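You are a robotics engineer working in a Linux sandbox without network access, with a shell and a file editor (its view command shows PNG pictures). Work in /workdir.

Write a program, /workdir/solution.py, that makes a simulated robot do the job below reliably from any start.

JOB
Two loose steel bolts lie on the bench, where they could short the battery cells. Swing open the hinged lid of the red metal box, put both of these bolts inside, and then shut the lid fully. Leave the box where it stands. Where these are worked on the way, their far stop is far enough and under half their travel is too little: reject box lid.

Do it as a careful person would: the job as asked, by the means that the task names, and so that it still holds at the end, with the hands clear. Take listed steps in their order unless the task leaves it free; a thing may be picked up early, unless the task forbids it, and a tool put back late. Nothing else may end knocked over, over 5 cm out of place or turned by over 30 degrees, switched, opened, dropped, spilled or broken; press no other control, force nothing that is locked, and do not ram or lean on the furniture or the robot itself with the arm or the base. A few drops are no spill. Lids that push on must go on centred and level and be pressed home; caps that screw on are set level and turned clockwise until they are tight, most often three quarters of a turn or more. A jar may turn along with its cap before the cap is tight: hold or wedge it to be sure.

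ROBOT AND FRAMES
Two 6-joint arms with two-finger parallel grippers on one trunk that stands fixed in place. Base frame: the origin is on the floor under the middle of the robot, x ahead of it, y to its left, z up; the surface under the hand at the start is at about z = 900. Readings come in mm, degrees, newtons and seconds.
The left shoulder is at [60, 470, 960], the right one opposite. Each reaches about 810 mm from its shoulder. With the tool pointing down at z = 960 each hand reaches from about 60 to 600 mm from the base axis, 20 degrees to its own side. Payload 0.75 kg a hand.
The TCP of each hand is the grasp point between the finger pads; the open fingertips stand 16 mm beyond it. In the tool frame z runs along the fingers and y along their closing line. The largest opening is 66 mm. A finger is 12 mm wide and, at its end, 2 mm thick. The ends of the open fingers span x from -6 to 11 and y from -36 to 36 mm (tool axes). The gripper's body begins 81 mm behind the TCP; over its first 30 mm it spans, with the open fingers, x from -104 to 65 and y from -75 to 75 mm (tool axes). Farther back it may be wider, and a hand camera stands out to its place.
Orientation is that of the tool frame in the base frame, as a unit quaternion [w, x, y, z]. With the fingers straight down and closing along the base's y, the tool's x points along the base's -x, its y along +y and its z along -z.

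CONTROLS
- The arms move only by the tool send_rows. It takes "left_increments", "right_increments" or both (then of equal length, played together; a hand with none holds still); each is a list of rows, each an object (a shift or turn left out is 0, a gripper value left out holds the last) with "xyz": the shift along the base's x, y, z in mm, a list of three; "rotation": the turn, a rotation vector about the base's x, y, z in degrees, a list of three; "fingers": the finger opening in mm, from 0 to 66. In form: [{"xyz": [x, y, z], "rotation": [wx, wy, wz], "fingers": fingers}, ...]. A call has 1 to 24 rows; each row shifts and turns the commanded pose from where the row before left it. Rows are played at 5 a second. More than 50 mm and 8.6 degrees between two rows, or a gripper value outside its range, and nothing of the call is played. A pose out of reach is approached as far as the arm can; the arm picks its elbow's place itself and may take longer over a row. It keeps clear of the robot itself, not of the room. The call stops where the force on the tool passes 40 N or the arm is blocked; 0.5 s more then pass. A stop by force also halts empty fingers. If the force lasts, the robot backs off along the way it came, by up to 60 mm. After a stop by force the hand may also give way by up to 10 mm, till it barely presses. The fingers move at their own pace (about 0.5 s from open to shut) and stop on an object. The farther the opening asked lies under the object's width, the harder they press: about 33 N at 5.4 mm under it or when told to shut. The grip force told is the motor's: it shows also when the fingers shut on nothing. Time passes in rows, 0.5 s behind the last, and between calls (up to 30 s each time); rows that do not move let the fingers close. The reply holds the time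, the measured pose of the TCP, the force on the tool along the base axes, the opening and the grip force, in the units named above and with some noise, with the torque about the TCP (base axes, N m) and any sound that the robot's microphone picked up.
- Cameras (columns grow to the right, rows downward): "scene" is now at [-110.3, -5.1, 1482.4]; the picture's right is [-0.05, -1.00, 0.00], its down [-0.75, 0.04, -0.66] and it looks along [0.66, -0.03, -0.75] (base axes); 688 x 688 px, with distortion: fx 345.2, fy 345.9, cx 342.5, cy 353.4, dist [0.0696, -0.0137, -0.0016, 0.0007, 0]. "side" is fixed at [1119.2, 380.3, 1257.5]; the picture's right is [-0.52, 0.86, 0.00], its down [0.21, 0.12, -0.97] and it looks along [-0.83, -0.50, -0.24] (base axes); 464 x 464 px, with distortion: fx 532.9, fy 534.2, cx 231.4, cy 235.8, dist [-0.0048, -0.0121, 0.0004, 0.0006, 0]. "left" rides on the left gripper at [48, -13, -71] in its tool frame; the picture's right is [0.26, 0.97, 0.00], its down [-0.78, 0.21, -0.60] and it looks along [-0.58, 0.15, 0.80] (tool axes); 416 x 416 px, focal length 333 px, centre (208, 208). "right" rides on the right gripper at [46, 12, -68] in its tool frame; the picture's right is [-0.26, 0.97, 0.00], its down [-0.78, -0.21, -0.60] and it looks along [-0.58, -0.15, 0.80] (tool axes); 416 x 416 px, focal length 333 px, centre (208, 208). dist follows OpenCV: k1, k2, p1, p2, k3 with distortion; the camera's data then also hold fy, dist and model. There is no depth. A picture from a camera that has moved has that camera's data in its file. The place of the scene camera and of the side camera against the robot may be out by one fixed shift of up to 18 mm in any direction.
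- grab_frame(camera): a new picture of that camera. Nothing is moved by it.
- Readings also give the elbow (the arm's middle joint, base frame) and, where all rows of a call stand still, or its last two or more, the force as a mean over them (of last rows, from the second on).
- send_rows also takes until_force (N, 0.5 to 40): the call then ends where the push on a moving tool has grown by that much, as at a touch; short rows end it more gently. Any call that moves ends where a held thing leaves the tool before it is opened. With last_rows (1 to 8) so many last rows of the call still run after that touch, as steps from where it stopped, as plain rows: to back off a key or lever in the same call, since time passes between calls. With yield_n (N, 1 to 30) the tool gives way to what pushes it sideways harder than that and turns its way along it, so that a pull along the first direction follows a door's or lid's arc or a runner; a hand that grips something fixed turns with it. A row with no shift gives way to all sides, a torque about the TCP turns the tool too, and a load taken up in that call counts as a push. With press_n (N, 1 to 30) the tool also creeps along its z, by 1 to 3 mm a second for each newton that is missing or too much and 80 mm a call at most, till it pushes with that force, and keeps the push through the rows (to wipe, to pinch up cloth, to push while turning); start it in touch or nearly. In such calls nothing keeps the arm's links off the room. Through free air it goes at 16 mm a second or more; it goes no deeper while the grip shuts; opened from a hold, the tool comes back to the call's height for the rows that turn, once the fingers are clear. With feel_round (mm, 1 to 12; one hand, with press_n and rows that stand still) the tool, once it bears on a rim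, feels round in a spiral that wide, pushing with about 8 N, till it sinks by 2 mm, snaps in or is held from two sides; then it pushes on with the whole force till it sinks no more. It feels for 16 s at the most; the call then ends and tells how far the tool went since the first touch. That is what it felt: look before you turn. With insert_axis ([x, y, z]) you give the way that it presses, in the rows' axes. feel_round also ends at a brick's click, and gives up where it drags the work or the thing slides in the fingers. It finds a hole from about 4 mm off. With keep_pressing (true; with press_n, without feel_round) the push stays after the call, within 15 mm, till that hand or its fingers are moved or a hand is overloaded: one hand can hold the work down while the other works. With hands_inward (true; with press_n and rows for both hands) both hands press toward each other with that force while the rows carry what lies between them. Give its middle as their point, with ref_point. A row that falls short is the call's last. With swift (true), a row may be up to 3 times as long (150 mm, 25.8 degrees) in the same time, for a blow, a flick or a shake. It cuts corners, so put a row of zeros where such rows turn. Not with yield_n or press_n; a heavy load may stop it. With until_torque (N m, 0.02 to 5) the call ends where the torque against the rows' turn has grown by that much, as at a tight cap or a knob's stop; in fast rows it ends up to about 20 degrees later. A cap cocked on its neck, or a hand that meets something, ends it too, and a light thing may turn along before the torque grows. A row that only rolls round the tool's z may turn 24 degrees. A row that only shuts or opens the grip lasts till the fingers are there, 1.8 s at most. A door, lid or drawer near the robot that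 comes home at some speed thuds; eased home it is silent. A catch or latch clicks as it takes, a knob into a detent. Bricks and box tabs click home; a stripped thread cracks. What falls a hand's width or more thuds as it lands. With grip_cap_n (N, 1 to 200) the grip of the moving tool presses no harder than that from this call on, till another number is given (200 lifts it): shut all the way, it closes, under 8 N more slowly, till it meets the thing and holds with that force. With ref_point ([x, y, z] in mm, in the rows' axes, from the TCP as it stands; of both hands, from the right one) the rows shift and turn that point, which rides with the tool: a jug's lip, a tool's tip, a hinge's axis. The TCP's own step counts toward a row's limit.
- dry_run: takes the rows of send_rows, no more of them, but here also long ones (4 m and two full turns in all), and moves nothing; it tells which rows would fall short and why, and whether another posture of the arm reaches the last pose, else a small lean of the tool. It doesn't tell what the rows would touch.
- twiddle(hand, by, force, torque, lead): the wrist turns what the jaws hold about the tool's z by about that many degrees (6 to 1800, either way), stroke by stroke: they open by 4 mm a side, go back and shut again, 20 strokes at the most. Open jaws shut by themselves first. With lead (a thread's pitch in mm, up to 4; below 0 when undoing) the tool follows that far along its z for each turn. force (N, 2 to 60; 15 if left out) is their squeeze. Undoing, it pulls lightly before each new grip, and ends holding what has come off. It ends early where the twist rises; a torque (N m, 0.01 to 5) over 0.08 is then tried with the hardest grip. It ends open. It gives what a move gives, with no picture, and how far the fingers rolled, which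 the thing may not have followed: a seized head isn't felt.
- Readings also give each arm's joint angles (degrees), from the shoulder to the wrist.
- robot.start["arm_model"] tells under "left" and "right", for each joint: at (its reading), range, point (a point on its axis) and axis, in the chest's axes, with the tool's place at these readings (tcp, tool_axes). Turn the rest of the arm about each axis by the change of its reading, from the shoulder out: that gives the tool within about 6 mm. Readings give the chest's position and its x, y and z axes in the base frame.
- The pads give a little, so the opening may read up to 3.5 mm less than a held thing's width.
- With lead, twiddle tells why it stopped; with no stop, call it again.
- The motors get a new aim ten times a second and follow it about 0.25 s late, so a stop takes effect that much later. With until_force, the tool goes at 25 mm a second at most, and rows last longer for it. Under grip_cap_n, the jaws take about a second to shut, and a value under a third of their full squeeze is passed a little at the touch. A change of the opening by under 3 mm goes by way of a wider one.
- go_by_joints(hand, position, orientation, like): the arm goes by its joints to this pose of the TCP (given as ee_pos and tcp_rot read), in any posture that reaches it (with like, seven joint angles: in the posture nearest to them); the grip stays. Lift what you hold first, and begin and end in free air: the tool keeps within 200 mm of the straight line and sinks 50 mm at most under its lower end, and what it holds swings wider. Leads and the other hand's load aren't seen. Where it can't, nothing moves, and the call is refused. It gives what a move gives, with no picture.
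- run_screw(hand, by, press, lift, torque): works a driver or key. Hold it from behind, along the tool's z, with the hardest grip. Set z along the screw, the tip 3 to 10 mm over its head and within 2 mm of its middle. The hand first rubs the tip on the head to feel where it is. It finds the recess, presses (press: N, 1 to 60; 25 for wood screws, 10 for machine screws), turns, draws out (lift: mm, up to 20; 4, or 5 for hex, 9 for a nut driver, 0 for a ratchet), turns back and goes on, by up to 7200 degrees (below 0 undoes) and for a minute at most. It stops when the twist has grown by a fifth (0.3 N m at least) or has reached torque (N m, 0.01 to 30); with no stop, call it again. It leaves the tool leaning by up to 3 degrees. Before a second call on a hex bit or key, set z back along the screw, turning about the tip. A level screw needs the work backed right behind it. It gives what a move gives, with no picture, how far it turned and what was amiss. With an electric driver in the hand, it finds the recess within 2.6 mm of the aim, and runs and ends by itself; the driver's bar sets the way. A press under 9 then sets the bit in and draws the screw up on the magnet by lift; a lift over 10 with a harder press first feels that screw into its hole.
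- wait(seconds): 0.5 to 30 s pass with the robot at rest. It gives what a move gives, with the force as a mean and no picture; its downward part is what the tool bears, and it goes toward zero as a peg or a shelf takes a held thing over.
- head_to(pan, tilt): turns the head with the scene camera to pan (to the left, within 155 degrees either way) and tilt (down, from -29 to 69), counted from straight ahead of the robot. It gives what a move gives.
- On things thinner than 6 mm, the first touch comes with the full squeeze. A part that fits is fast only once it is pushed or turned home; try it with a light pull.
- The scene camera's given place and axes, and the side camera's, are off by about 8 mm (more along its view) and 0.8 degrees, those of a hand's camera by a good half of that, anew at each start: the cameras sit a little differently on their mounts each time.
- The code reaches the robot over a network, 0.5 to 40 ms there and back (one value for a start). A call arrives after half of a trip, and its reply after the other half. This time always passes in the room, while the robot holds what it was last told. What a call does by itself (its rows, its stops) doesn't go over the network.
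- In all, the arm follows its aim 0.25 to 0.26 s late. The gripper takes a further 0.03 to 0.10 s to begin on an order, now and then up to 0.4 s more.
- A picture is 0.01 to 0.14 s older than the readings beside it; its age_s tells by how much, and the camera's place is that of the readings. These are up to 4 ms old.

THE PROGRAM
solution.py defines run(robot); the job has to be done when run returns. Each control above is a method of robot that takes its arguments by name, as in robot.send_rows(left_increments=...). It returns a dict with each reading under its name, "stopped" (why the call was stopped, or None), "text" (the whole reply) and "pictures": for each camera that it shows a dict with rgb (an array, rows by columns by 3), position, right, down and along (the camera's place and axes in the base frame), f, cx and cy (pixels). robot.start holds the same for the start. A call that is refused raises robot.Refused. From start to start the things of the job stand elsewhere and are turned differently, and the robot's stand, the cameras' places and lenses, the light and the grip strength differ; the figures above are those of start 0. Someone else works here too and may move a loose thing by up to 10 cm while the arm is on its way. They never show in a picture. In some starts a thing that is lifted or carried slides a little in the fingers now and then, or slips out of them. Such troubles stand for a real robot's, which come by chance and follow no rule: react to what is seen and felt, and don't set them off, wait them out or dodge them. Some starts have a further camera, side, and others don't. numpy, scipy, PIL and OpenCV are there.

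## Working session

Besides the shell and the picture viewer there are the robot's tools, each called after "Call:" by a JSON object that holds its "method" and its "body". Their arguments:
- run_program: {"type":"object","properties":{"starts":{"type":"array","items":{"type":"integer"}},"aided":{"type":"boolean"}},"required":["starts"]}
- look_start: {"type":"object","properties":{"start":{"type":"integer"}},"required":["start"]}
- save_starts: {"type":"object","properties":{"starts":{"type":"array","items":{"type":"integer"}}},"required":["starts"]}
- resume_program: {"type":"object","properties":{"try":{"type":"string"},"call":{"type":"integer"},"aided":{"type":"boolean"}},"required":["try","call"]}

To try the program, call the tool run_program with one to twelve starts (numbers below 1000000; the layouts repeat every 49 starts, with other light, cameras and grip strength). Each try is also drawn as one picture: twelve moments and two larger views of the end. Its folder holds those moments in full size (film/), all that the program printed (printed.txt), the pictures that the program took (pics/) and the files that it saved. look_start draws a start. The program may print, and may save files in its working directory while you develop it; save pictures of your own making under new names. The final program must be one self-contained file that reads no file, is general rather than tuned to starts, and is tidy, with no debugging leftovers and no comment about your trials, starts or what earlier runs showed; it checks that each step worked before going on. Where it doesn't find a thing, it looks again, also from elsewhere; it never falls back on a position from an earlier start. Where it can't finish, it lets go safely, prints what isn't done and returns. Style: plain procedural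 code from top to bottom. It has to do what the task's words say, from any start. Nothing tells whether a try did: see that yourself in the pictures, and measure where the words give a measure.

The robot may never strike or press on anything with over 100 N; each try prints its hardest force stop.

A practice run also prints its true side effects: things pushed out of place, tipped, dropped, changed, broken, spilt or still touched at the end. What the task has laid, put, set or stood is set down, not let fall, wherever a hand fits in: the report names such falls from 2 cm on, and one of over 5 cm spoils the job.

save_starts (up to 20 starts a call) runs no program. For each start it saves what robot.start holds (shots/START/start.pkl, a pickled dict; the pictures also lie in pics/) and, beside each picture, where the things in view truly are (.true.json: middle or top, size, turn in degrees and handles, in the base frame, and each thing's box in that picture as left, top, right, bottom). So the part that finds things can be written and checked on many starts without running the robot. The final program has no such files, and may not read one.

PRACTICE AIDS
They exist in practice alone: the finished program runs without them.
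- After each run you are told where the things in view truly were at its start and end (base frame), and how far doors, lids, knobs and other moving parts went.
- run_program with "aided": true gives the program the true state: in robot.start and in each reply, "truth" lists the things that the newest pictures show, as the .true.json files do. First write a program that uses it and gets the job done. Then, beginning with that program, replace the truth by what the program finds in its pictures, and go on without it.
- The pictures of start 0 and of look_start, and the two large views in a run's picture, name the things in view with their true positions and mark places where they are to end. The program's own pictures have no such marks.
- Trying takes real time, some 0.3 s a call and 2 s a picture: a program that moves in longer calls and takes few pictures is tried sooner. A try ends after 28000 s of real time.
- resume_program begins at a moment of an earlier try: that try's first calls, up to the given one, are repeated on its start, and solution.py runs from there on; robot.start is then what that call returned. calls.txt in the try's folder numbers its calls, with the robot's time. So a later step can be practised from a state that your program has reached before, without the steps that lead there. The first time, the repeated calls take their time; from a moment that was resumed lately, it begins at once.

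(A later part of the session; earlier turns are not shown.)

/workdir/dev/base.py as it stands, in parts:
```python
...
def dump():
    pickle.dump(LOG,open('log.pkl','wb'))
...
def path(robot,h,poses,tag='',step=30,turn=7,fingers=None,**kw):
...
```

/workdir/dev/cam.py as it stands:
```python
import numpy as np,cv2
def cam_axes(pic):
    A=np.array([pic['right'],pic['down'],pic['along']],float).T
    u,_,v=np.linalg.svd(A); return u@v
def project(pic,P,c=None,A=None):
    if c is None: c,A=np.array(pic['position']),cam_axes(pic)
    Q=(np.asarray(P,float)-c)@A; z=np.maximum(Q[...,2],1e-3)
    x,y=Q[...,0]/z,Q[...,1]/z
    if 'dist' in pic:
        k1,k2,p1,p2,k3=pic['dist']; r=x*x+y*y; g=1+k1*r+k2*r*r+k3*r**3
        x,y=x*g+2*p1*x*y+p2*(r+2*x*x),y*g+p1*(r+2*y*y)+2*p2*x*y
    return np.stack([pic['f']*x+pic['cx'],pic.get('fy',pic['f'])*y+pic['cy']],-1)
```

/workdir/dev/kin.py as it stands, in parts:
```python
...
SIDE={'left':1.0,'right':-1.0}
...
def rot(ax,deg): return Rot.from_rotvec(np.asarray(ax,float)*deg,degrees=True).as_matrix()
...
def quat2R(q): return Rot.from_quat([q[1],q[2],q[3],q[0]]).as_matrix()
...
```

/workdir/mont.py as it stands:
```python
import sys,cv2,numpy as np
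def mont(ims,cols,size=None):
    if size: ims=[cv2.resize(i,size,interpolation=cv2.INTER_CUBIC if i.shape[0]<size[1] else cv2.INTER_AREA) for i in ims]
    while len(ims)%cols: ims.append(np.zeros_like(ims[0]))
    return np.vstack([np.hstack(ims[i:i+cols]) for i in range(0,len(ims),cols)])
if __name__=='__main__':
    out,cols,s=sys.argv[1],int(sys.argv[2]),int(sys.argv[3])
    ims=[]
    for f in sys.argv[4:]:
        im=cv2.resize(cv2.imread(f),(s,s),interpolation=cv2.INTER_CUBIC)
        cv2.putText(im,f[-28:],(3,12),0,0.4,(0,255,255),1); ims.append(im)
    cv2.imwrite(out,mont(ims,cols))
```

View /workdir/my/a.png

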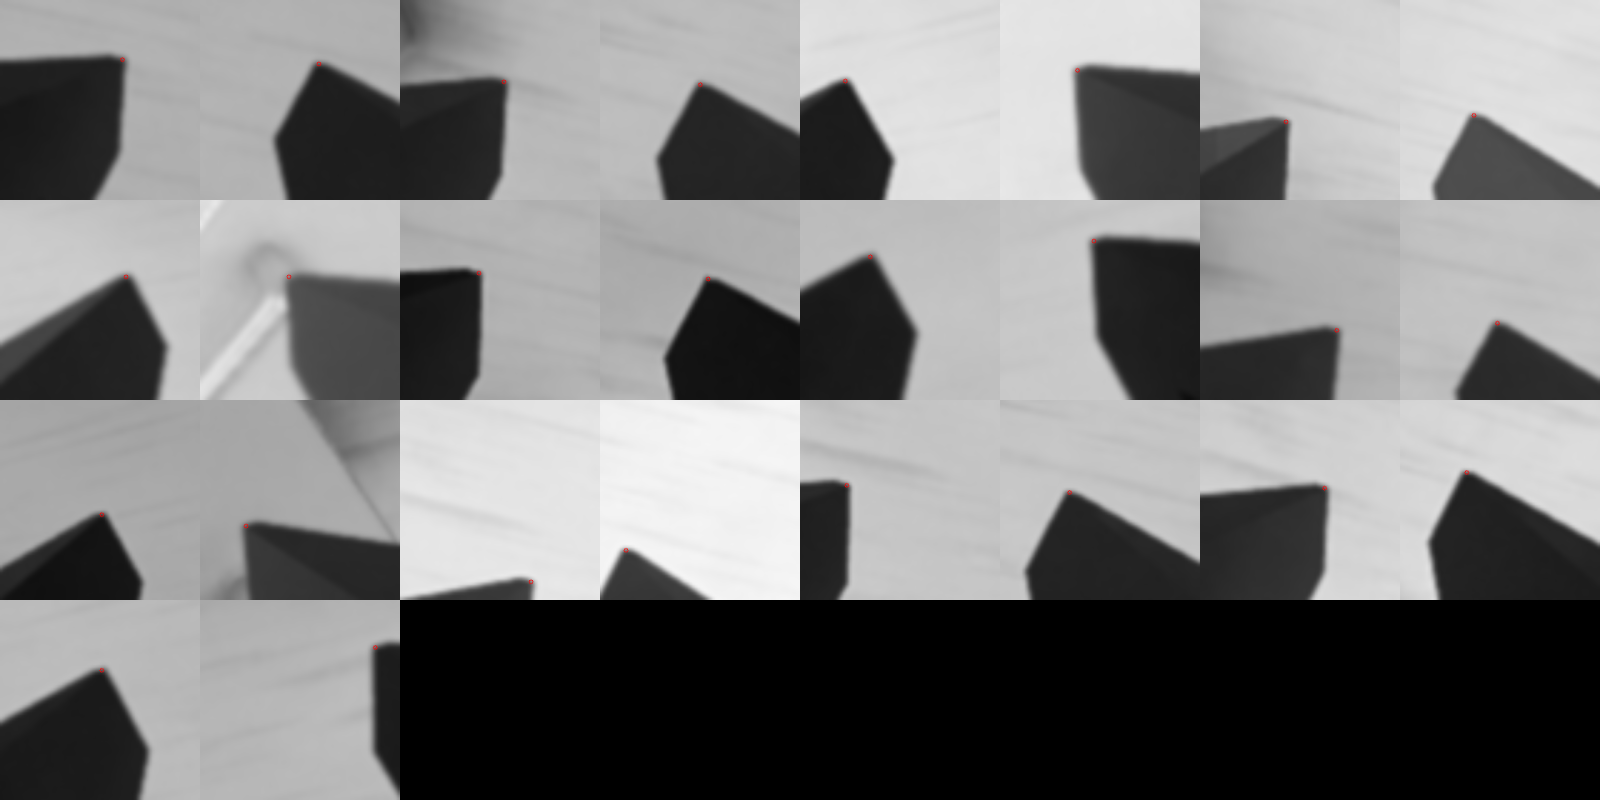

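```bash
cd /workdir; sed -i 's/(70,70)/(110,110)/; s/-35+0.5/-55+0.5/' dev/an2.py; cat >> dev/an2.py <<'E'
    if h=='left':
        for d,cc,o in zip(D,MC[h],O): print(np.array(d),cc-c,np.degrees(np.arctan2(o[3]-o[1],o[2]-o[0])).round(1))
E
python3 dev/an2.py
```

```text
left 49 [ 96.1  112.73 321.28 170.26] [ 95.38 111.08 321.57 168.72] [15.04 16.11 12.5  11.81] [ 47.83 -12.18 -71.28] [ 47.79 -12.34 -71.22]
[[0.2562, 0.9666, -0.0002], [-0.7754, 0.2054, -0.5971], [-0.5771, 0.1532, 0.8022]]
[ 8.33 33.32 -0.24] [-0.24  1.    0.27 -1.11]
[4.24 3.27 5.81 4.29 6.18] [10.7  10.7  23.86 26.19 27.16]
[-3.05 -2.51 -0.55  3.99  0.21] [-1.33 -1.54 -0.05] 14.2
[-1.27 -1.67  0.5   2.16  0.16] [-1.5  -1.85  0.14] 13.9
[ 4.91 -0.59  0.89  5.03  0.13] [ 0.47 -2.08 -0.02] 13.2
[-2.68  2.32  4.19  5.49  0.59] [-1.    0.9   0.15] 13.6
[ 4.97 -5.21 -1.45  7.34  1.04] [-0.66 -2.45  0.14] 13.9
[10.7   0.38 -5.93 12.24  0.24] [-3.94  0.58  3.13] 13.3
[-1.21  3.28  3.63  5.04  0.15] [-1.93 -1.09  0.02] 13.8
[ 3.47  0.6  -7.75  8.51  0.41] [-0.62  0.6   0.15] 13.6
[-7.07  1.64 -0.86  7.31 25.34] [-1.63 -1.08 -0.22] 25.9
[2.45 2.53 0.61 3.58 0.02] [ 0.08  1.16 -0.02] 13.5
[ 1.79 -1.51 -0.88  2.5   0.35] [-0.72  1.46  0.18] 13.5
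[8.89 2.89 3.12 9.86 0.65] [ 2.17 -1.04 -0.23] 13.2
[-0.72  3.7   5.81  6.93 12.46] [1.8  1.36 0.09] 19.1
[ 0.55 -1.4   3.25  3.58  0.68] [0.22 1.52 0.  ] 13.9
[4.62 0.61 1.1  4.79 1.44] [ 1.17 -2.2  -0.07] 14.0
[ 5.96 -4.47 -8.07 10.99  0.16] [-1.16  0.95  0.36] 13.5
[4.69 1.18 0.87 4.91 0.33] [-1.01 -1.47  0.07] 13.2
[ 3.09  0.08 -3.56  4.71  1.03] [ 1.32  0.6  -0.05] 14.2
[-2.45  2.22  5.67  6.56  1.91] [ 1.8   0.98 -0.32] 14.6
[0.56 0.4  1.83 1.95 0.22] [0.18 1.4  0.16] 13.5
[-6.82 -1.12 -8.4  10.88 16.  ] [0.   0.73 0.05] 6.7
[ 0.72 -1.7  -9.14  9.32  0.5 ] [ 1.17 -2.76  0.29] 13.8
[-0.68 -1.36 -5.12  5.34  0.19] [ 1.75 -0.9  -0.05] 14.1
[-1.63 -4.5  -3.43  5.89  1.1 ] [ 1.42  1.46 -0.01] 14.6
[-2.06 -6.17 -2.01  6.81  0.35] [-1.92  0.41 -0.06] 13.8
[-8.5   8.87  6.32 13.81 17.26] [-0.4   1.3  -0.25] 21.4
[ 8.33 -1.17 -5.17  9.87  0.27] [-1.8  -0.5  -0.17] 13.1
[1.07 1.86 2.02 2.94 0.17] [0.4  1.24 0.13] 13.5
[-8.21  1.62  8.29 11.78  0.09] [-1.4   0.   -0.17] 14.2
[-2.2  -2.25  8.13  8.71  0.41] [0.8  0.7  0.05] 13.8
[-5.37 -4.47 15.37 16.89  7.57] [0.02 1.75 0.08] 10.5
[-3.92  2.28  1.77  4.87  0.19] [ 1.18  1.04 -0.06] 14.0
[-1.55  2.03  1.84  3.15  0.23] [-0.22  1.36  0.18] 13.7
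[-4.42 -2.    2.36  5.39  8.35] [ 0.34  1.68 -0.03] 10.2
[ 4.64  3.25 -5.28  7.74  0.18] [-1.2  -0.24  0.06] 13.5
[ 5.55  5.36 -2.73  8.18  0.97] [-0.5  -2.4  -0.28] 13.9
[0.34 0.91 0.64 1.16 0.39] [ 0.8  -2.64  0.05] 13.9
[-3.22 -3.11  0.62  4.52  5.43] [-0.65 -1.43  0.26] 11.5
[ 4.47  2.4  -0.2   5.08  0.04] [-1.63 -1.64 -0.15] 13.4
[ 1.61 -3.09 -1.35  3.73  0.09] [-0.83 -2.    0.02] 13.7
[-1.28  2.29  5.7   6.28  0.08] [ 2.5  -0.1  -0.04] 13.7
[-2.02 -1.32 -2.82  3.71  0.14] [ 0.64  1.7  -0.13] 14.0
[ 2.8  -4.91 -2.92  6.36  0.49] [ 1.67 -0.76  0.02] 13.9
[-2.27 -1.88 -2.38  3.79  0.35] [-0.98 -0.88 -0.12] 14.2
[-2.51  0.05  2.97  3.89  0.51] [-1.53 -1.64  0.05] 13.6
[  1.5  -10.7  -23.86  26.19  27.16] [ 1.97 -1.74  0.07] 30.4
[-1.4   1.79 -5.26  5.73  0.13] [ 1.48  1.56 -0.01] 14.1
[-1.88 -1.66  2.56  3.59  1.12] [-1.18  0.65 -0.13] 14.4
[ 0.07 -2.16  2.27  3.13  0.87] [ 2.27 -0.24 -0.02] 14.1
right 37 [ 95.42 171.27 316.32 116.44] [ 90.1  169.62 317.   116.49] [14.3  11.67 16.49 13.96] [ 48.22  13.07 -70.52] [ 48.17  12.88 -70.48]
[[-0.256, 0.9667, 0.0005], [-0.7757, -0.2051, -0.5968], [-0.5768, -0.1532, 0.8024]]
[ 8.44 33.25  0.6 ] [ 0.26  1.06 -0.23 -0.95]
[5.47 4.04 6.34 5.9  5.93] [22.23 12.37 26.67 36.86 32.21]
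```

```bash
cd /workdir; cat > dev/an3.py <<'E'
import sys; sys.path.insert(0,'dev')
from kin import *; from cam import *; import pickle,time
from mont import mont
from scipy.optimize import least_squares,minimize
from scipy.ndimage import map_coordinates
np.set_printoptions(suppress=True,linewidth=200,precision=2)
def sample(im,uv): return map_coordinates(im,[uv[...,1],uv[...,0]],order=1,mode='nearest')
def outline(g):
    return np.array([[[g[0]+g[2],sg*(33.3+g[3]),-4],[g[0],sg*(33.3+g[6]),16],[g[1],sg*33.3,16],[g[1]-g[4],sg*(33.3+g[5]),-4]][::sg] for sg in (-1,1)])
def score(pic,V,A,C,g,off):
    uv=project(pic,outline(g)[None]-C[:,None,None],np.zeros(3),A)
    d=np.diff(uv,axis=2); n=d[...,::-1]*[1,-1]/np.linalg.norm(d,axis=-1,keepdims=True)
    P=uv[:,:,:-1,None]+d[:,:,:,None]*np.linspace(.1,.9,6)[:,None]; n=n[:,:,:,None]*off
    a,b=sample(V,P-n),sample(V,P+n)
    return ((a-b)/(a+b+20) if off>2 else (a-b)/100).mean((1,2,3))
g=np.array([8.3,-1,7,7,6,0.6,0.3])
data=[]
for i in range(49):
    s=pickle.load(open(f'shots/{i}/start.pkl','rb'))
    for h in SIDE:
        pic=s['pictures'][h]; R=quat2R(s[h+'_tcp_rot'])
        c=np.array([48.1,-12.8*SIDE[h],-70.8]); A=R.T@cam_axes(pic)
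        if s[h+'_ee_pos'][1]<-500: continue
        V=cv2.GaussianBlur(pic['rgb'].max(2).astype(np.float32),(0,0),0.8)
        c0=c
        for span,step,off in [(15,1.5,4),(2,0.5,1.5),(.5,.125,1.2)]:
            G=c+np.stack(np.meshgrid(*[np.arange(-span,span+.01,step)]*3),-1).reshape(-1,3)
            sc=score(pic,V,A,G,g,off); c=G[sc.argmax()]
        data.append([pic,V,A,c,c0,sc.max(),h,i])
for it in range(4):
    r=minimize(lambda x:-sum(score(d[0],d[1],d[2],d[3][None],np.r_[g[0],x],1.2)[0] for d in data),g[1:],method='Powell',options=dict(xtol=.02,ftol=1e-4)); g[1:]=r.x; print(g,r.fun/len(data))
    for d in data:
        c=d[4]
        for span,step,off in [(15,1.5,4),(3,0.5,1.5),(.5,.125,1.2)]:
            G=c+np.stack(np.meshgrid(*[np.arange(-span,span+.01,step)]*3),-1).reshape(-1,3)
            sc=score(*d[:3],G,g,off); c=G[sc.argmax()]
        d[3]=c; d[5]=score(*d[:3],c[None],g,3)[0]
for h in SIDE:
    D=np.array([d[3]-d[4] for d in data if d[6]==h]); print(h,D.mean(0),D.std(0),np.abs(D).max(0))
print(sorted(round(d[5],2) for d in data)[:20])
ims=[]
for d in sorted(data,key=lambda d:d[5])[:12]:
    im=cv2.resize(d[0]['rgb'][...,::-1],None,fx=2,fy=2); uv=project(d[0],outline(g),d[3],d[2])
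    cv2.polylines(im,((uv*2+.5)*16).astype(np.int32),False,(0,255,0),1,cv2.LINE_AA,4); ims.append(im[130:500,50:780])
cv2.imwrite('my/a.png',mont(ims[:6],2))
E
python3 dev/an3.py
```

```text
[ 8.3  -1.42  3.81 12.17  6.63  1.67  0.21] -1.0092487
[ 8.3  -1.52  3.77 11.88  6.65  1.72  0.24] -1.0453603
[ 8.3  -1.59  3.71 11.76  6.7   1.74  0.26] -1.0556784
[ 8.3  -1.64  3.66 11.66  6.72  1.76  0.27] -1.0638301
left [ 0.85  0.45 -2.16] [3.95 2.69 4.54] [10.88  6.38 11.62]
right [ 0.16  0.38 -0.74] [3.65 3.02 4.05] [9.88 5.88 7.5 ]
[np.float32(0.37), np.float32(0.41), np.float32(0.42), np.float32(0.43), np.float32(0.46), np.float32(0.46), np.float32(0.47), np.float32(0.47), np.float32(0.48), np.float32(0.48), np.float32(0.5), np.float32(0.51), np.float32(0.51), np.float32(0.52), np.float32(0.52), np.float32(0.53), np.float32(0.53), np.float32(0.54), np.float32(0.54), np.float32(0.54)]
```

View /workdir/my/a.png

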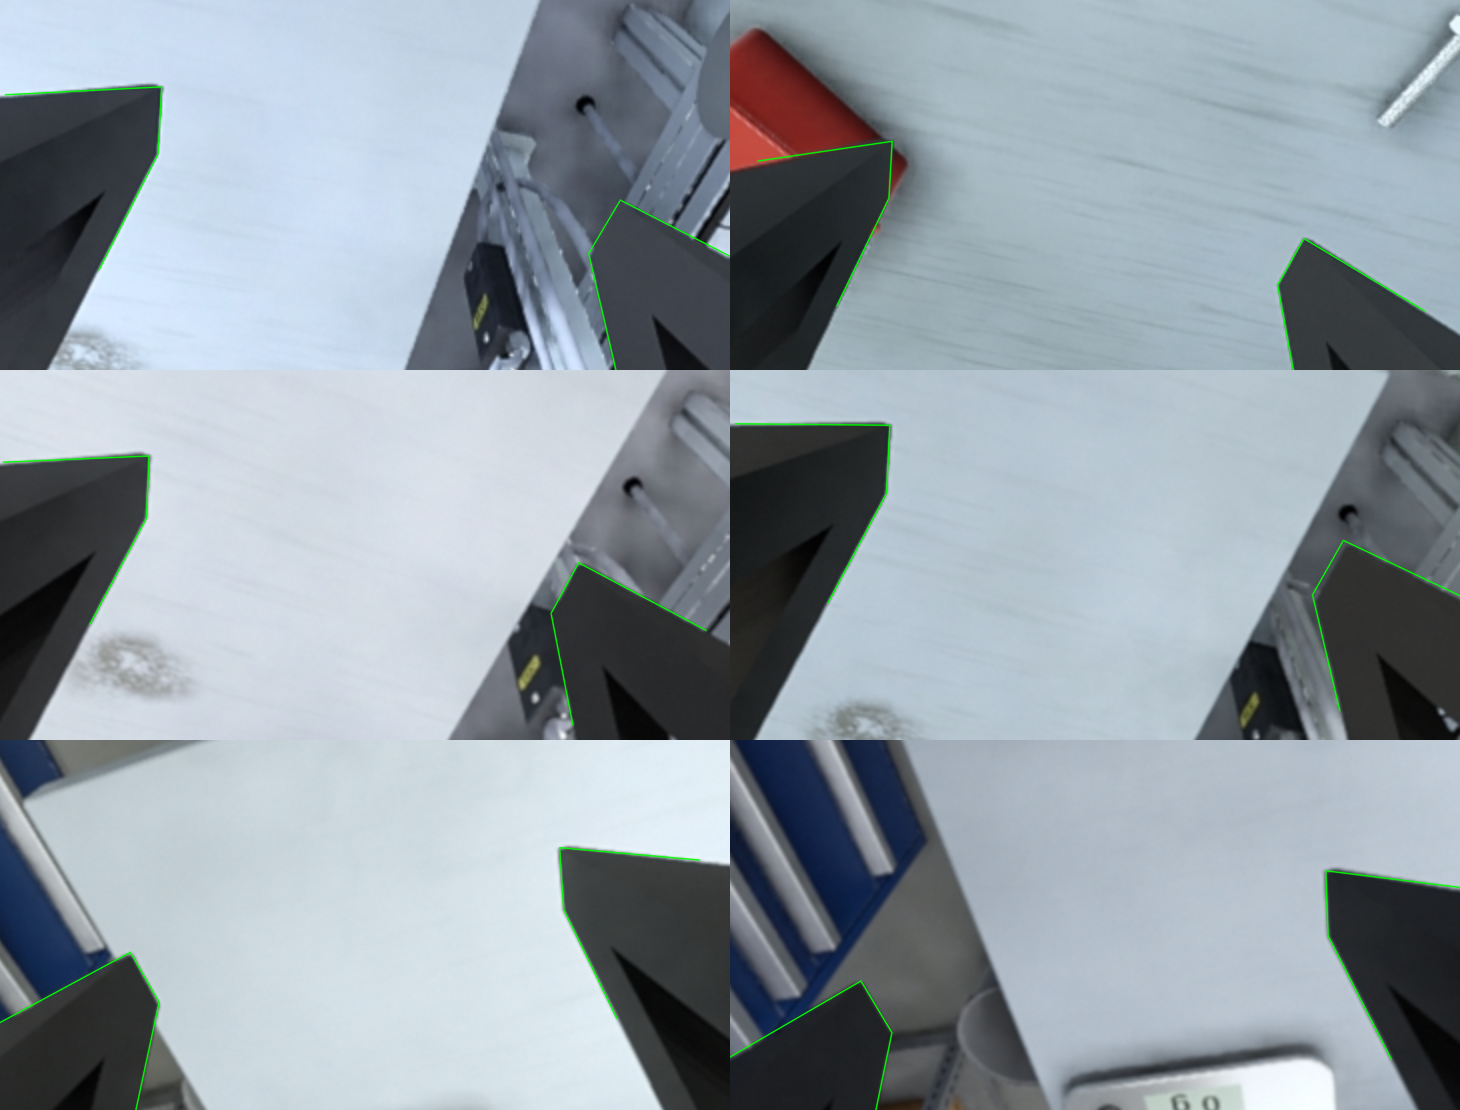

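```bash
cd /workdir; cat > dev/vis.py <<'E'
from scipy.optimize import least_squares
from scipy.ndimage import map_coordinates
import itertools
def sample(im,uv): return map_coordinates(im,[uv[...,1],uv[...,0]],order=1,mode='nearest')
def tip_outline(w):
    return np.array([[[x,sg*(w/2+y),z] for x,y,z in [(12.6,10.5,-4),(7.9,.3,16),(-2.1,0,16),(-8.8,1.7,-4)]][::sg] for sg in (-1,1)])
def calibrate(h,pic,R,w=66):
    A=R.T@cam_axes(pic); c=np.array([48.1,-12.8*SIDE[h],-70.8])
    V=cv2.GaussianBlur(pic['rgb'].max(2).astype(np.float32),(0,0),0.8)
    for span,step,off in [(15,1.5,4),(3,0.5,1.5),(.5,.125,1.2)]:
        C=c+np.stack(np.meshgrid(*[np.arange(-span,span+.01,step)]*3),-1).reshape(-1,3)
        uv=project(pic,tip_outline(w)[None]-C[:,None,None],np.zeros(3),A)
        d=np.diff(uv,axis=2); n=d[...,::-1]*[1,-1]/np.linalg.norm(d,axis=-1,keepdims=True)
        P=uv[:,:,:-1,None]+d[:,:,:,None]*np.linspace(.1,.9,6)[:,None]; n=n[:,:,:,None]*off
        a,b=sample(V,P-n),sample(V,P+n)
        sc=((a-b)/(a+b+20) if off>2 else a-b).mean((1,2,3)); c=C[sc.argmax()]
    return c,A
def redness(rgb):
    f=cv2.GaussianBlur(rgb.astype(np.float32),(0,0),0.7)
    return f[...,0]-np.maximum(f[...,1],f[...,2]),f
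def box_points(G,angle=0):
    lx,lf,lb,z0,z1,r=G
    body=[[sx*(75-r+r*np.cos(t)),sy*(50-r+r*np.sin(t)),z] for sx in(-1,1) for sy in(-1,1) for t in np.radians([0,45,90]) for z in (0,60)]
    lid=np.array(list(itertools.product((-lx,lx),(-lf,lb),(z0,z1))))
    pv=np.array([0,53,62.])
    return np.vstack([body,(lid-pv)@rot(-X,angle).T+pv])
def red_edge(pic,near):
    red,f=redness(pic['rgb'])
    m=((red>18)&(red>0.16*f[...,0])&(f[...,0]>55)).astype(np.uint8)
    m=cv2.morphologyEx(m,cv2.MORPH_OPEN,np.ones((3,3)))
    n,lab,st,_=cv2.connectedComponentsWithStats(cv2.dilate(m,np.ones((9,9))))
    m=m*(lab==1+np.argmax(st[1:,4]))
    P=np.vstack([c[:,0] for c in cv2.findContours(m,cv2.RETR_EXTERNAL,cv2.CHAIN_APPROX_NONE)[0]]).astype(np.float32)
    d,nrm=hull_dist(P,P); k=d>-1.5; P,nrm=P[k],nrm[k]
    t=np.arange(-5,5.1,.5); S=P[:,None]+nrm[:,None]*t[:,None]
    prof=sample(red,S); out=sample(f.max(2),S[:,-1])
    ok=(S.min((1,2))>0)&(S.max((1,2))<len(m)-1)&(out>0.45*np.percentile(f.max(2),80))
    g=np.maximum(-np.diff(prof),0)**3; off=(g*(t[1:]-.25)).sum(1)/(g.sum(1)+1e-9)
    return (P+nrm*off[:,None])[ok]
def hull_dist(V,P):
    H=V[cv2.convexHull(V.astype(np.float32),returnPoints=False)[:,0]]
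    e=np.roll(H,-1,0)-H; n=e[:,::-1]*[1,-1]/(np.linalg.norm(e,axis=1,keepdims=True)+1e-9)
    D=P@n.T-(H*n).sum(1); k=D.argmax(1)
    return D.max(1),n[k]
E
cat > dev/an4.py <<'E'
exec(open('dev/kin.py').read()+open('dev/cam.py').read()+open('dev/vis.py').read())
import pickle,sys; sys.path.insert(0,'.')
from mont import mont
np.set_printoptions(suppress=True,linewidth=200,precision=1,formatter={'float':lambda x:f'{x:5.1f}'})
data=[]
for run in ['004_start1','006_start12','006_start24','006_start42']:
    L=pickle.load(open(f'runs/{run}/log.pkl','rb')); s=L[0]
    cal={h:calibrate(h,s['pictures'][h],quat2R(s[h+'_tcp_rot'])) for h in SIDE}
    T={t['name']:t for t in s['truth']}; ax=T['reject box lid']['axis']; yaw=np.degrees(np.arctan2(-ax[1],-ax[0])); c=np.array(T['reject box']['centre'])-[0,0,30]
    for d in L:
        if 'left_ee_pos' in d: st=d
        if d['tag']=='box':
            (h,pic),=d['pictures'].items()
            data.append(dict(run=run,h=h,pic=pic,p=np.array(st[h+'_ee_pos']),R=quat2R(st[h+'_tcp_rot']),q=np.array(st[h+'_joint angles']),cal=cal[h],c=c,B=rot(Z,yaw),E=red_edge(pic,None),x=np.zeros(6),cmd=st['cmd'][h]))
def uvs(d,x,G):
    R=Rot.from_rotvec(x[3:],degrees=True).as_matrix()@d['R']; p=d['p']+x[:3]
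    return project(d['pic'],box_points(G)@d['B'].T+d['c'],p+R@d['cal'][0],R@d['cal'][1])
G=np.array([77,52,52,60,63,5.])
for it in range(3):
    for d in data:
        for fs in (30,3,.7):
            r=least_squares(lambda x:np.r_[hull_dist(uvs(d,x,G),d['E'])[0],x/[10,10,10,3,3,3]*max(fs,2)],d['x'],loss='soft_l1' if fs>1 else 'cauchy',f_scale=fs); d['x']=r.x
        d['res']=np.median(np.abs(r.fun)); d['sd']=np.sqrt(np.diag(np.linalg.inv(r.jac.T@r.jac)))*4
    # reduced normal equations for the shape
    H=np.eye(6)*.1; b=np.zeros(6)
    for d in data:
        f=lambda z:hull_dist(uvs(d,z[:6],z[6:]),d['E'])[0]; z=np.r_[d['x'],G]; f0=f(z); J=np.array([(f(z+e*.01)-f0)/.01 for e in np.eye(12)]).T
        w=1/(1+(f0/.7)**2); M=J.T@(J*w[:,None])+np.eye(12)*1e-2; v=J.T@(w*f0); K=M[6:,:6]@np.linalg.inv(M[:6,:6]); H+=M[6:,6:]-K@M[:6,6:]; b+=v[6:]-K@v[:6]
    G-=np.linalg.solve(H,b); print('G',G)
ims=[]
for d in data:
    az=-SIDE[d['h']]*d['q'][0]; A=rot(Z,az)
    print(d['run'][-2:],d['h'][0],'q',d['q'][[0,1,3,4,5,6]].astype(int),'dp',A.T@d['x'][:3],'dr',A.T@d['x'][3:],'tool',d['R'].T@d['x'][3:],'cam',d['R'].T@(d['pic']['position']-d['p']),f"{d['res']:.2f} {d['sd'][:3].max():.1f}",len(d['E']))
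    im=d['pic']['rgb'][...,::-1].copy(); H=cv2.convexHull(uvs(d,d['x'],G).astype(np.float32))
    cv2.polylines(im,[(H*16).astype(np.int32)],True,(0,255,0),1,cv2.LINE_AA,4)
    for e in d['E'].round().astype(int): im[e[1],e[0]]=(255,0,0)
    ims.append(im)
cv2.imwrite('my/a.png',mont(ims[10:58:4],4))
pickle.dump(data,open('my/fit.pkl','wb'))
E
python3 dev/an4.py > my/o.txt; head -50 my/o.txt
```

```text
G [ 76.9  51.7  51.5  65.4  63.7   4.8]
G [ 76.9  51.7  51.3  64.7  68.4   4.8]
G [ 77.0  51.8  51.2  69.5  66.3   4.7]
t1 r q [ 53  13  58   0 108   0] dp [  2.7   2.1  11.1] dr [ -1.1   1.3  -0.8] tool [  1.1   1.3   0.8] cam [ 46.9  12.8 -70.6] 0.11 5.7 428
t1 r q [53 16 67  0 96  0] dp [  0.9   1.7   8.4] dr [ -1.1   0.8  -0.4] tool [  1.1   0.8   0.4] cam [ 47.2  12.6 -70.4] 0.13 2.2 656
t1 r q [58 22 58  0 98 64] dp [ -2.0   1.6   8.5] dr [ -0.2  -1.0  -0.2] tool [ -0.8  -0.6   0.2] cam [ 47.4  13.5 -70.7] 0.04 4.2 268
t1 r q [ 59  42  23  -1 114 124] dp [  2.7   3.8   6.0] dr [ -1.5  -0.4  -0.6] tool [ -1.2  -1.0   0.6] cam [ 48.6  13.6 -70.3] 0.10 1.3 511
t1 r q [53 18 67  1 96  0] dp [  0.6   2.0   7.8] dr [ -1.2   0.6  -0.4] tool [  1.2   0.6   0.5] cam [ 47.2  13.0 -70.3] 0.16 2.5 620
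t1 r q [ 47  24  56   1 101 -65] dp [  0.4  -1.4   6.4] dr [ -1.3   0.5  -0.2] tool [  0.1   1.3   0.3] cam [ 47.7  11.9 -70.7] 0.09 1.6 606
t1 r q [  48   46   17    0  118 -124] dp [  1.5   2.8   7.9] dr [ -2.9  -0.3  -0.6] tool [ -1.3   2.5   0.7] cam [ 48.5  11.7 -70.8] 0.23 3.4 391
t1 r q [53 18 66  1 96  0] dp [  1.6   1.1   8.3] dr [ -1.0   1.1  -0.3] tool [  0.9   1.1   0.3] cam [ 47.4  12.5 -70.7] 0.23 2.7 637
t1 r q [ 53  -8 106   1  58   0] dp [ 13.3 -10.4  -3.6] dr [  2.6   4.4   1.2] tool [ -2.8   4.4   0.0] cam [ 47.4  12.7 -70.0] 0.79 11.5 417
t1 r q [ 53 -27 131   2  32  -2] dp [ 30.0 -11.8  21.2] dr [  5.2  13.0   0.8] tool [ -4.4  12.9   3.2] cam [ 47.9  12.6 -70.0] 0.11 6.3 393
12 l q [ 46  24  58   0  77 -24] dp [  1.5 -15.0  14.6] dr [  2.4  -6.3  -1.8] tool [ -4.1  -5.1   2.5] cam [ 49.8 -13.5 -71.9] 0.09 2.0 321
12 l q [ 45  30  53  -1  78 -24] dp [  0.5 -15.9  14.1] dr [  2.9  -6.5  -1.4] tool [ -4.9  -4.9   2.1] cam [ 49.9 -13.5 -72.0] 0.25 5.8 233
12 l q [ 58  23  62 -16  74  17] dp [  5.5 -21.2  13.8] dr [  2.4  -5.8  -3.3] tool [  0.4  -6.7   2.2] cam [ 50.0 -12.3 -72.2] 0.12 1.8 413
12 l q [ 60  28  48 -12  80  20] dp [  0.6 -20.0  14.6] dr [  2.3  -6.9  -3.4] tool [  1.6  -7.4   2.5] cam [ 49.7 -12.4 -72.5] 0.13 10.4 331
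12 l q [ 62  22  74 -25  52 115] dp [ 10.1 -30.8  19.7] dr [  2.1  -3.4  -3.4] tool [  4.5   0.9   2.6] cam [ 48.0 -11.1 -72.7] 0.11 1.9 466
12 l q [ 63  24  67 -27  54 108] dp [ 12.6 -30.6  19.8] dr [  2.3  -2.8  -3.1] tool [  4.0   0.2   2.6] cam [ 47.9 -11.0 -72.4] 0.10 2.5 464
12 l q [  63   38   46  -45   72 -103] dp [ 11.2 -23.3  16.0] dr [  1.1  -2.5  -5.7] tool [ -5.7   1.3   2.3] cam [ 47.7 -14.4 -72.4] 0.07 1.3 531
12 l q [  64   52   16  -45   84 -114] dp [  9.3 -21.4  17.9] dr [  1.9  -2.4  -5.4] tool [ -5.5   2.0   2.3] cam [ 47.8 -14.7 -72.2] 0.06 3.7 402
12 l q [  64   38   48  -42   72 -123] dp [ 11.6 -23.2  15.9] dr [  1.1  -2.7  -5.6] tool [ -4.9   3.2   2.4] cam [ 46.9 -14.3 -72.1] 0.06 1.3 590
12 l q [  63   40   40  -39   73 -126] dp [  9.7 -22.1  17.4] dr [  1.4  -3.3  -5.5] tool [ -5.0   3.6   2.3] cam [ 47.2 -14.3 -72.6] 0.07 1.9 513
12 l q [ 36  29  54  19  83 -30] dp [ -1.1  -8.9  11.8] dr [  2.1  -6.5   0.3] tool [ -4.7  -4.3   2.2] cam [ 50.1 -13.6 -72.1] 0.20 4.3 281
12 l q [ 30  30  54  20  84 -35] dp [ -3.5  -2.6   3.1] dr [  0.7  -8.3  -0.0] tool [ -4.8  -6.0   3.0] cam [ 49.7 -13.6 -72.0] 0.13 7.0 240
12 l q [ 63  20  70 -21  62  93] dp [  8.8 -28.2  19.1] dr [  2.2  -4.0  -3.2] tool [  5.0  -0.9   2.4] cam [ 48.0 -10.9 -72.7] 0.08 2.4 485
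12 l q [ 64  15  78 -24  59  98] dp [  8.3 -29.9  17.6] dr [  2.1  -4.0  -3.6] tool [  5.2  -0.5   2.4] cam [ 48.1 -11.3 -72.8] 0.12 2.6 430
12 l q [38 29 52 28 78 56] dp [ -0.7 -10.6  11.8] dr [  2.3  -6.1   1.2] tool [  3.8  -4.8   2.6] cam [ 49.4 -11.0 -72.2] 0.16 1.9 589
12 l q [39 21 69 25 62 52] dp [ -1.1 -10.1  14.3] dr [  2.9  -6.1   1.1] tool [  3.7  -5.0   2.8] cam [ 48.9 -11.1 -72.2] 0.08 1.5 568
12 l q [ 44  24  52  -1  74 -96] dp [  3.8  -7.4  20.4] dr [  0.7  -5.0  -2.6] tool [ -5.1   0.0   2.6] cam [ 48.2 -14.5 -72.2] 0.11 7.8 307
12 l q [ 41  48  15   3  95 -97] dp [  5.7  -6.7  60.6] dr [  0.6 -12.9  -1.8] tool [-12.7   1.6   2.6] cam [ 48.4 -15.1 -71.6] 0.10 8.2 271
12 r q [ 57  10  85 -20  53  54] dp [-14.6  -9.1   0.3] dr [  5.4  -0.2  -4.8] tool [ -0.2   2.6   6.8] cam [ 49.5  12.0 -71.0] 0.28 3.7 399
12 r q [ 52   9  83 -17  59  49] dp [-12.0  -3.8   4.4] dr [  4.6   1.1  -5.4] tool [  0.8   3.0   6.5] cam [ 49.2  11.9 -71.1] 0.08 7.2 287
12 r q [  55   21   77  -40   46 -111] dp [ -7.4 -13.6   1.0] dr [  5.2  -1.0  -5.0] tool [ -1.1  -2.3   6.8] cam [ 47.2  13.0 -71.4] 0.13 1.1 627
12 r q [  58   25   71  -44   50 -107] dp [ -7.2 -14.9   0.3] dr [  5.6  -1.3  -4.8] tool [ -1.1  -2.9   6.8] cam [ 47.2  13.4 -71.7] 0.09 1.0 688
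12 r q [38 23 72 33 57 82] dp [ -1.3  -6.8  10.1] dr [  5.2   4.1  -2.9] tool [  1.8   2.5   6.5] cam [ 48.0  11.5 -71.3] 0.13 1.2 565
12 r q [39 36 43 29 70 93] dp [ -1.1  -6.7  10.4] dr [  4.7   4.1  -2.3] tool [  2.2   2.3   5.8] cam [ 47.9  11.7 -71.0] 0.06 1.8 573
12 r q [ 29  29  63  46  69 103] dp [  1.9  -7.7  12.8] dr [  4.5   4.8  -1.8] tool [  2.7   2.1   5.9] cam [ 47.4  11.8 -70.8] 0.05 1.0 655
12 r q [29 29 69 55 59 98] dp [  2.8  -8.5  12.9] dr [  5.2   4.7  -1.6] tool [  2.4   2.1   6.4] cam [ 47.2  11.9 -71.2] 0.04 1.1 562
12 r q [ 31  29  46  28  79 149] dp [  3.7  -6.2  12.5] dr [  3.9   5.3  -2.3] tool [  3.5  -1.6   5.8] cam [ 47.1  12.4 -71.7] 0.20 2.9 615
12 r q [ 31  47  12  27  95 151] dp [ -1.5  -8.5  10.9] dr [  3.3   4.9  -1.8] tool [  3.5  -1.3   4.9] cam [ 46.7  12.2 -70.8] 0.21 3.6 626
12 r q [  28   13   87   33   52 -121] dp [ -6.4 -12.6  -0.1] dr [  6.8   0.3  -3.8] tool [  3.3  -3.3   6.3] cam [ 47.9  14.0 -71.4] 0.14 3.5 428
12 r q [  26   13   92   43   52 -137] dp [ -3.0 -13.3   1.0] dr [  6.7   1.1  -3.2] tool [  3.6  -3.2   5.8] cam [ 47.8  14.0 -71.2] 0.08 3.9 309
12 r q [ 62  24  57 -17  86  38] dp [-13.6  -4.0   5.0] dr [  3.9   0.1  -4.6] tool [ -1.3   3.1   5.0] cam [ 49.1  12.7 -70.8] 0.13 2.8 433
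12 r q [ 63  28  59 -21  82  35] dp [-12.7  -3.1   3.5] dr [  3.5   0.1  -5.1] tool [ -1.0   3.2   5.2] cam [ 49.5  12.6 -70.8] 0.12 1.9 433
12 r q [53 27 54  2 79 79] dp [ -5.2  -3.0   6.0] dr [  3.9   2.6  -4.5] tool [  2.0   2.6   5.6] cam [ 48.7  11.5 -70.9] 0.22 2.5 606
12 r q [50 39 30  4 92 82] dp [ -3.2  -4.6   7.8] dr [  3.8   3.3  -3.7] tool [  2.6   2.8   5.0] cam [ 48.3  11.4 -70.7] 0.16 1.6 701
12 r q [ 35  17  70  23  77 -10] dp [-13.2  -6.6   5.8] dr [  3.7   1.3  -4.4] tool [ -2.3  -1.0   5.3] cam [ 49.7  12.8 -70.8] 0.23 3.0 491
12 r q [35 21 57 20 85 -4] dp [-14.3  -6.6   6.9] dr [  3.5   1.1  -4.0] tool [ -2.2  -0.7   4.9] cam [ 49.2  12.7 -70.8] 0.28 3.9 485
24 l q [ 45  19  71  10  48 104] dp [  4.5  -4.3  10.2] dr [  0.4   2.8   1.3] tool [ -2.0  -2.1  -1.1] cam [ 46.7 -14.5 -70.7] 0.26 5.1 498
```

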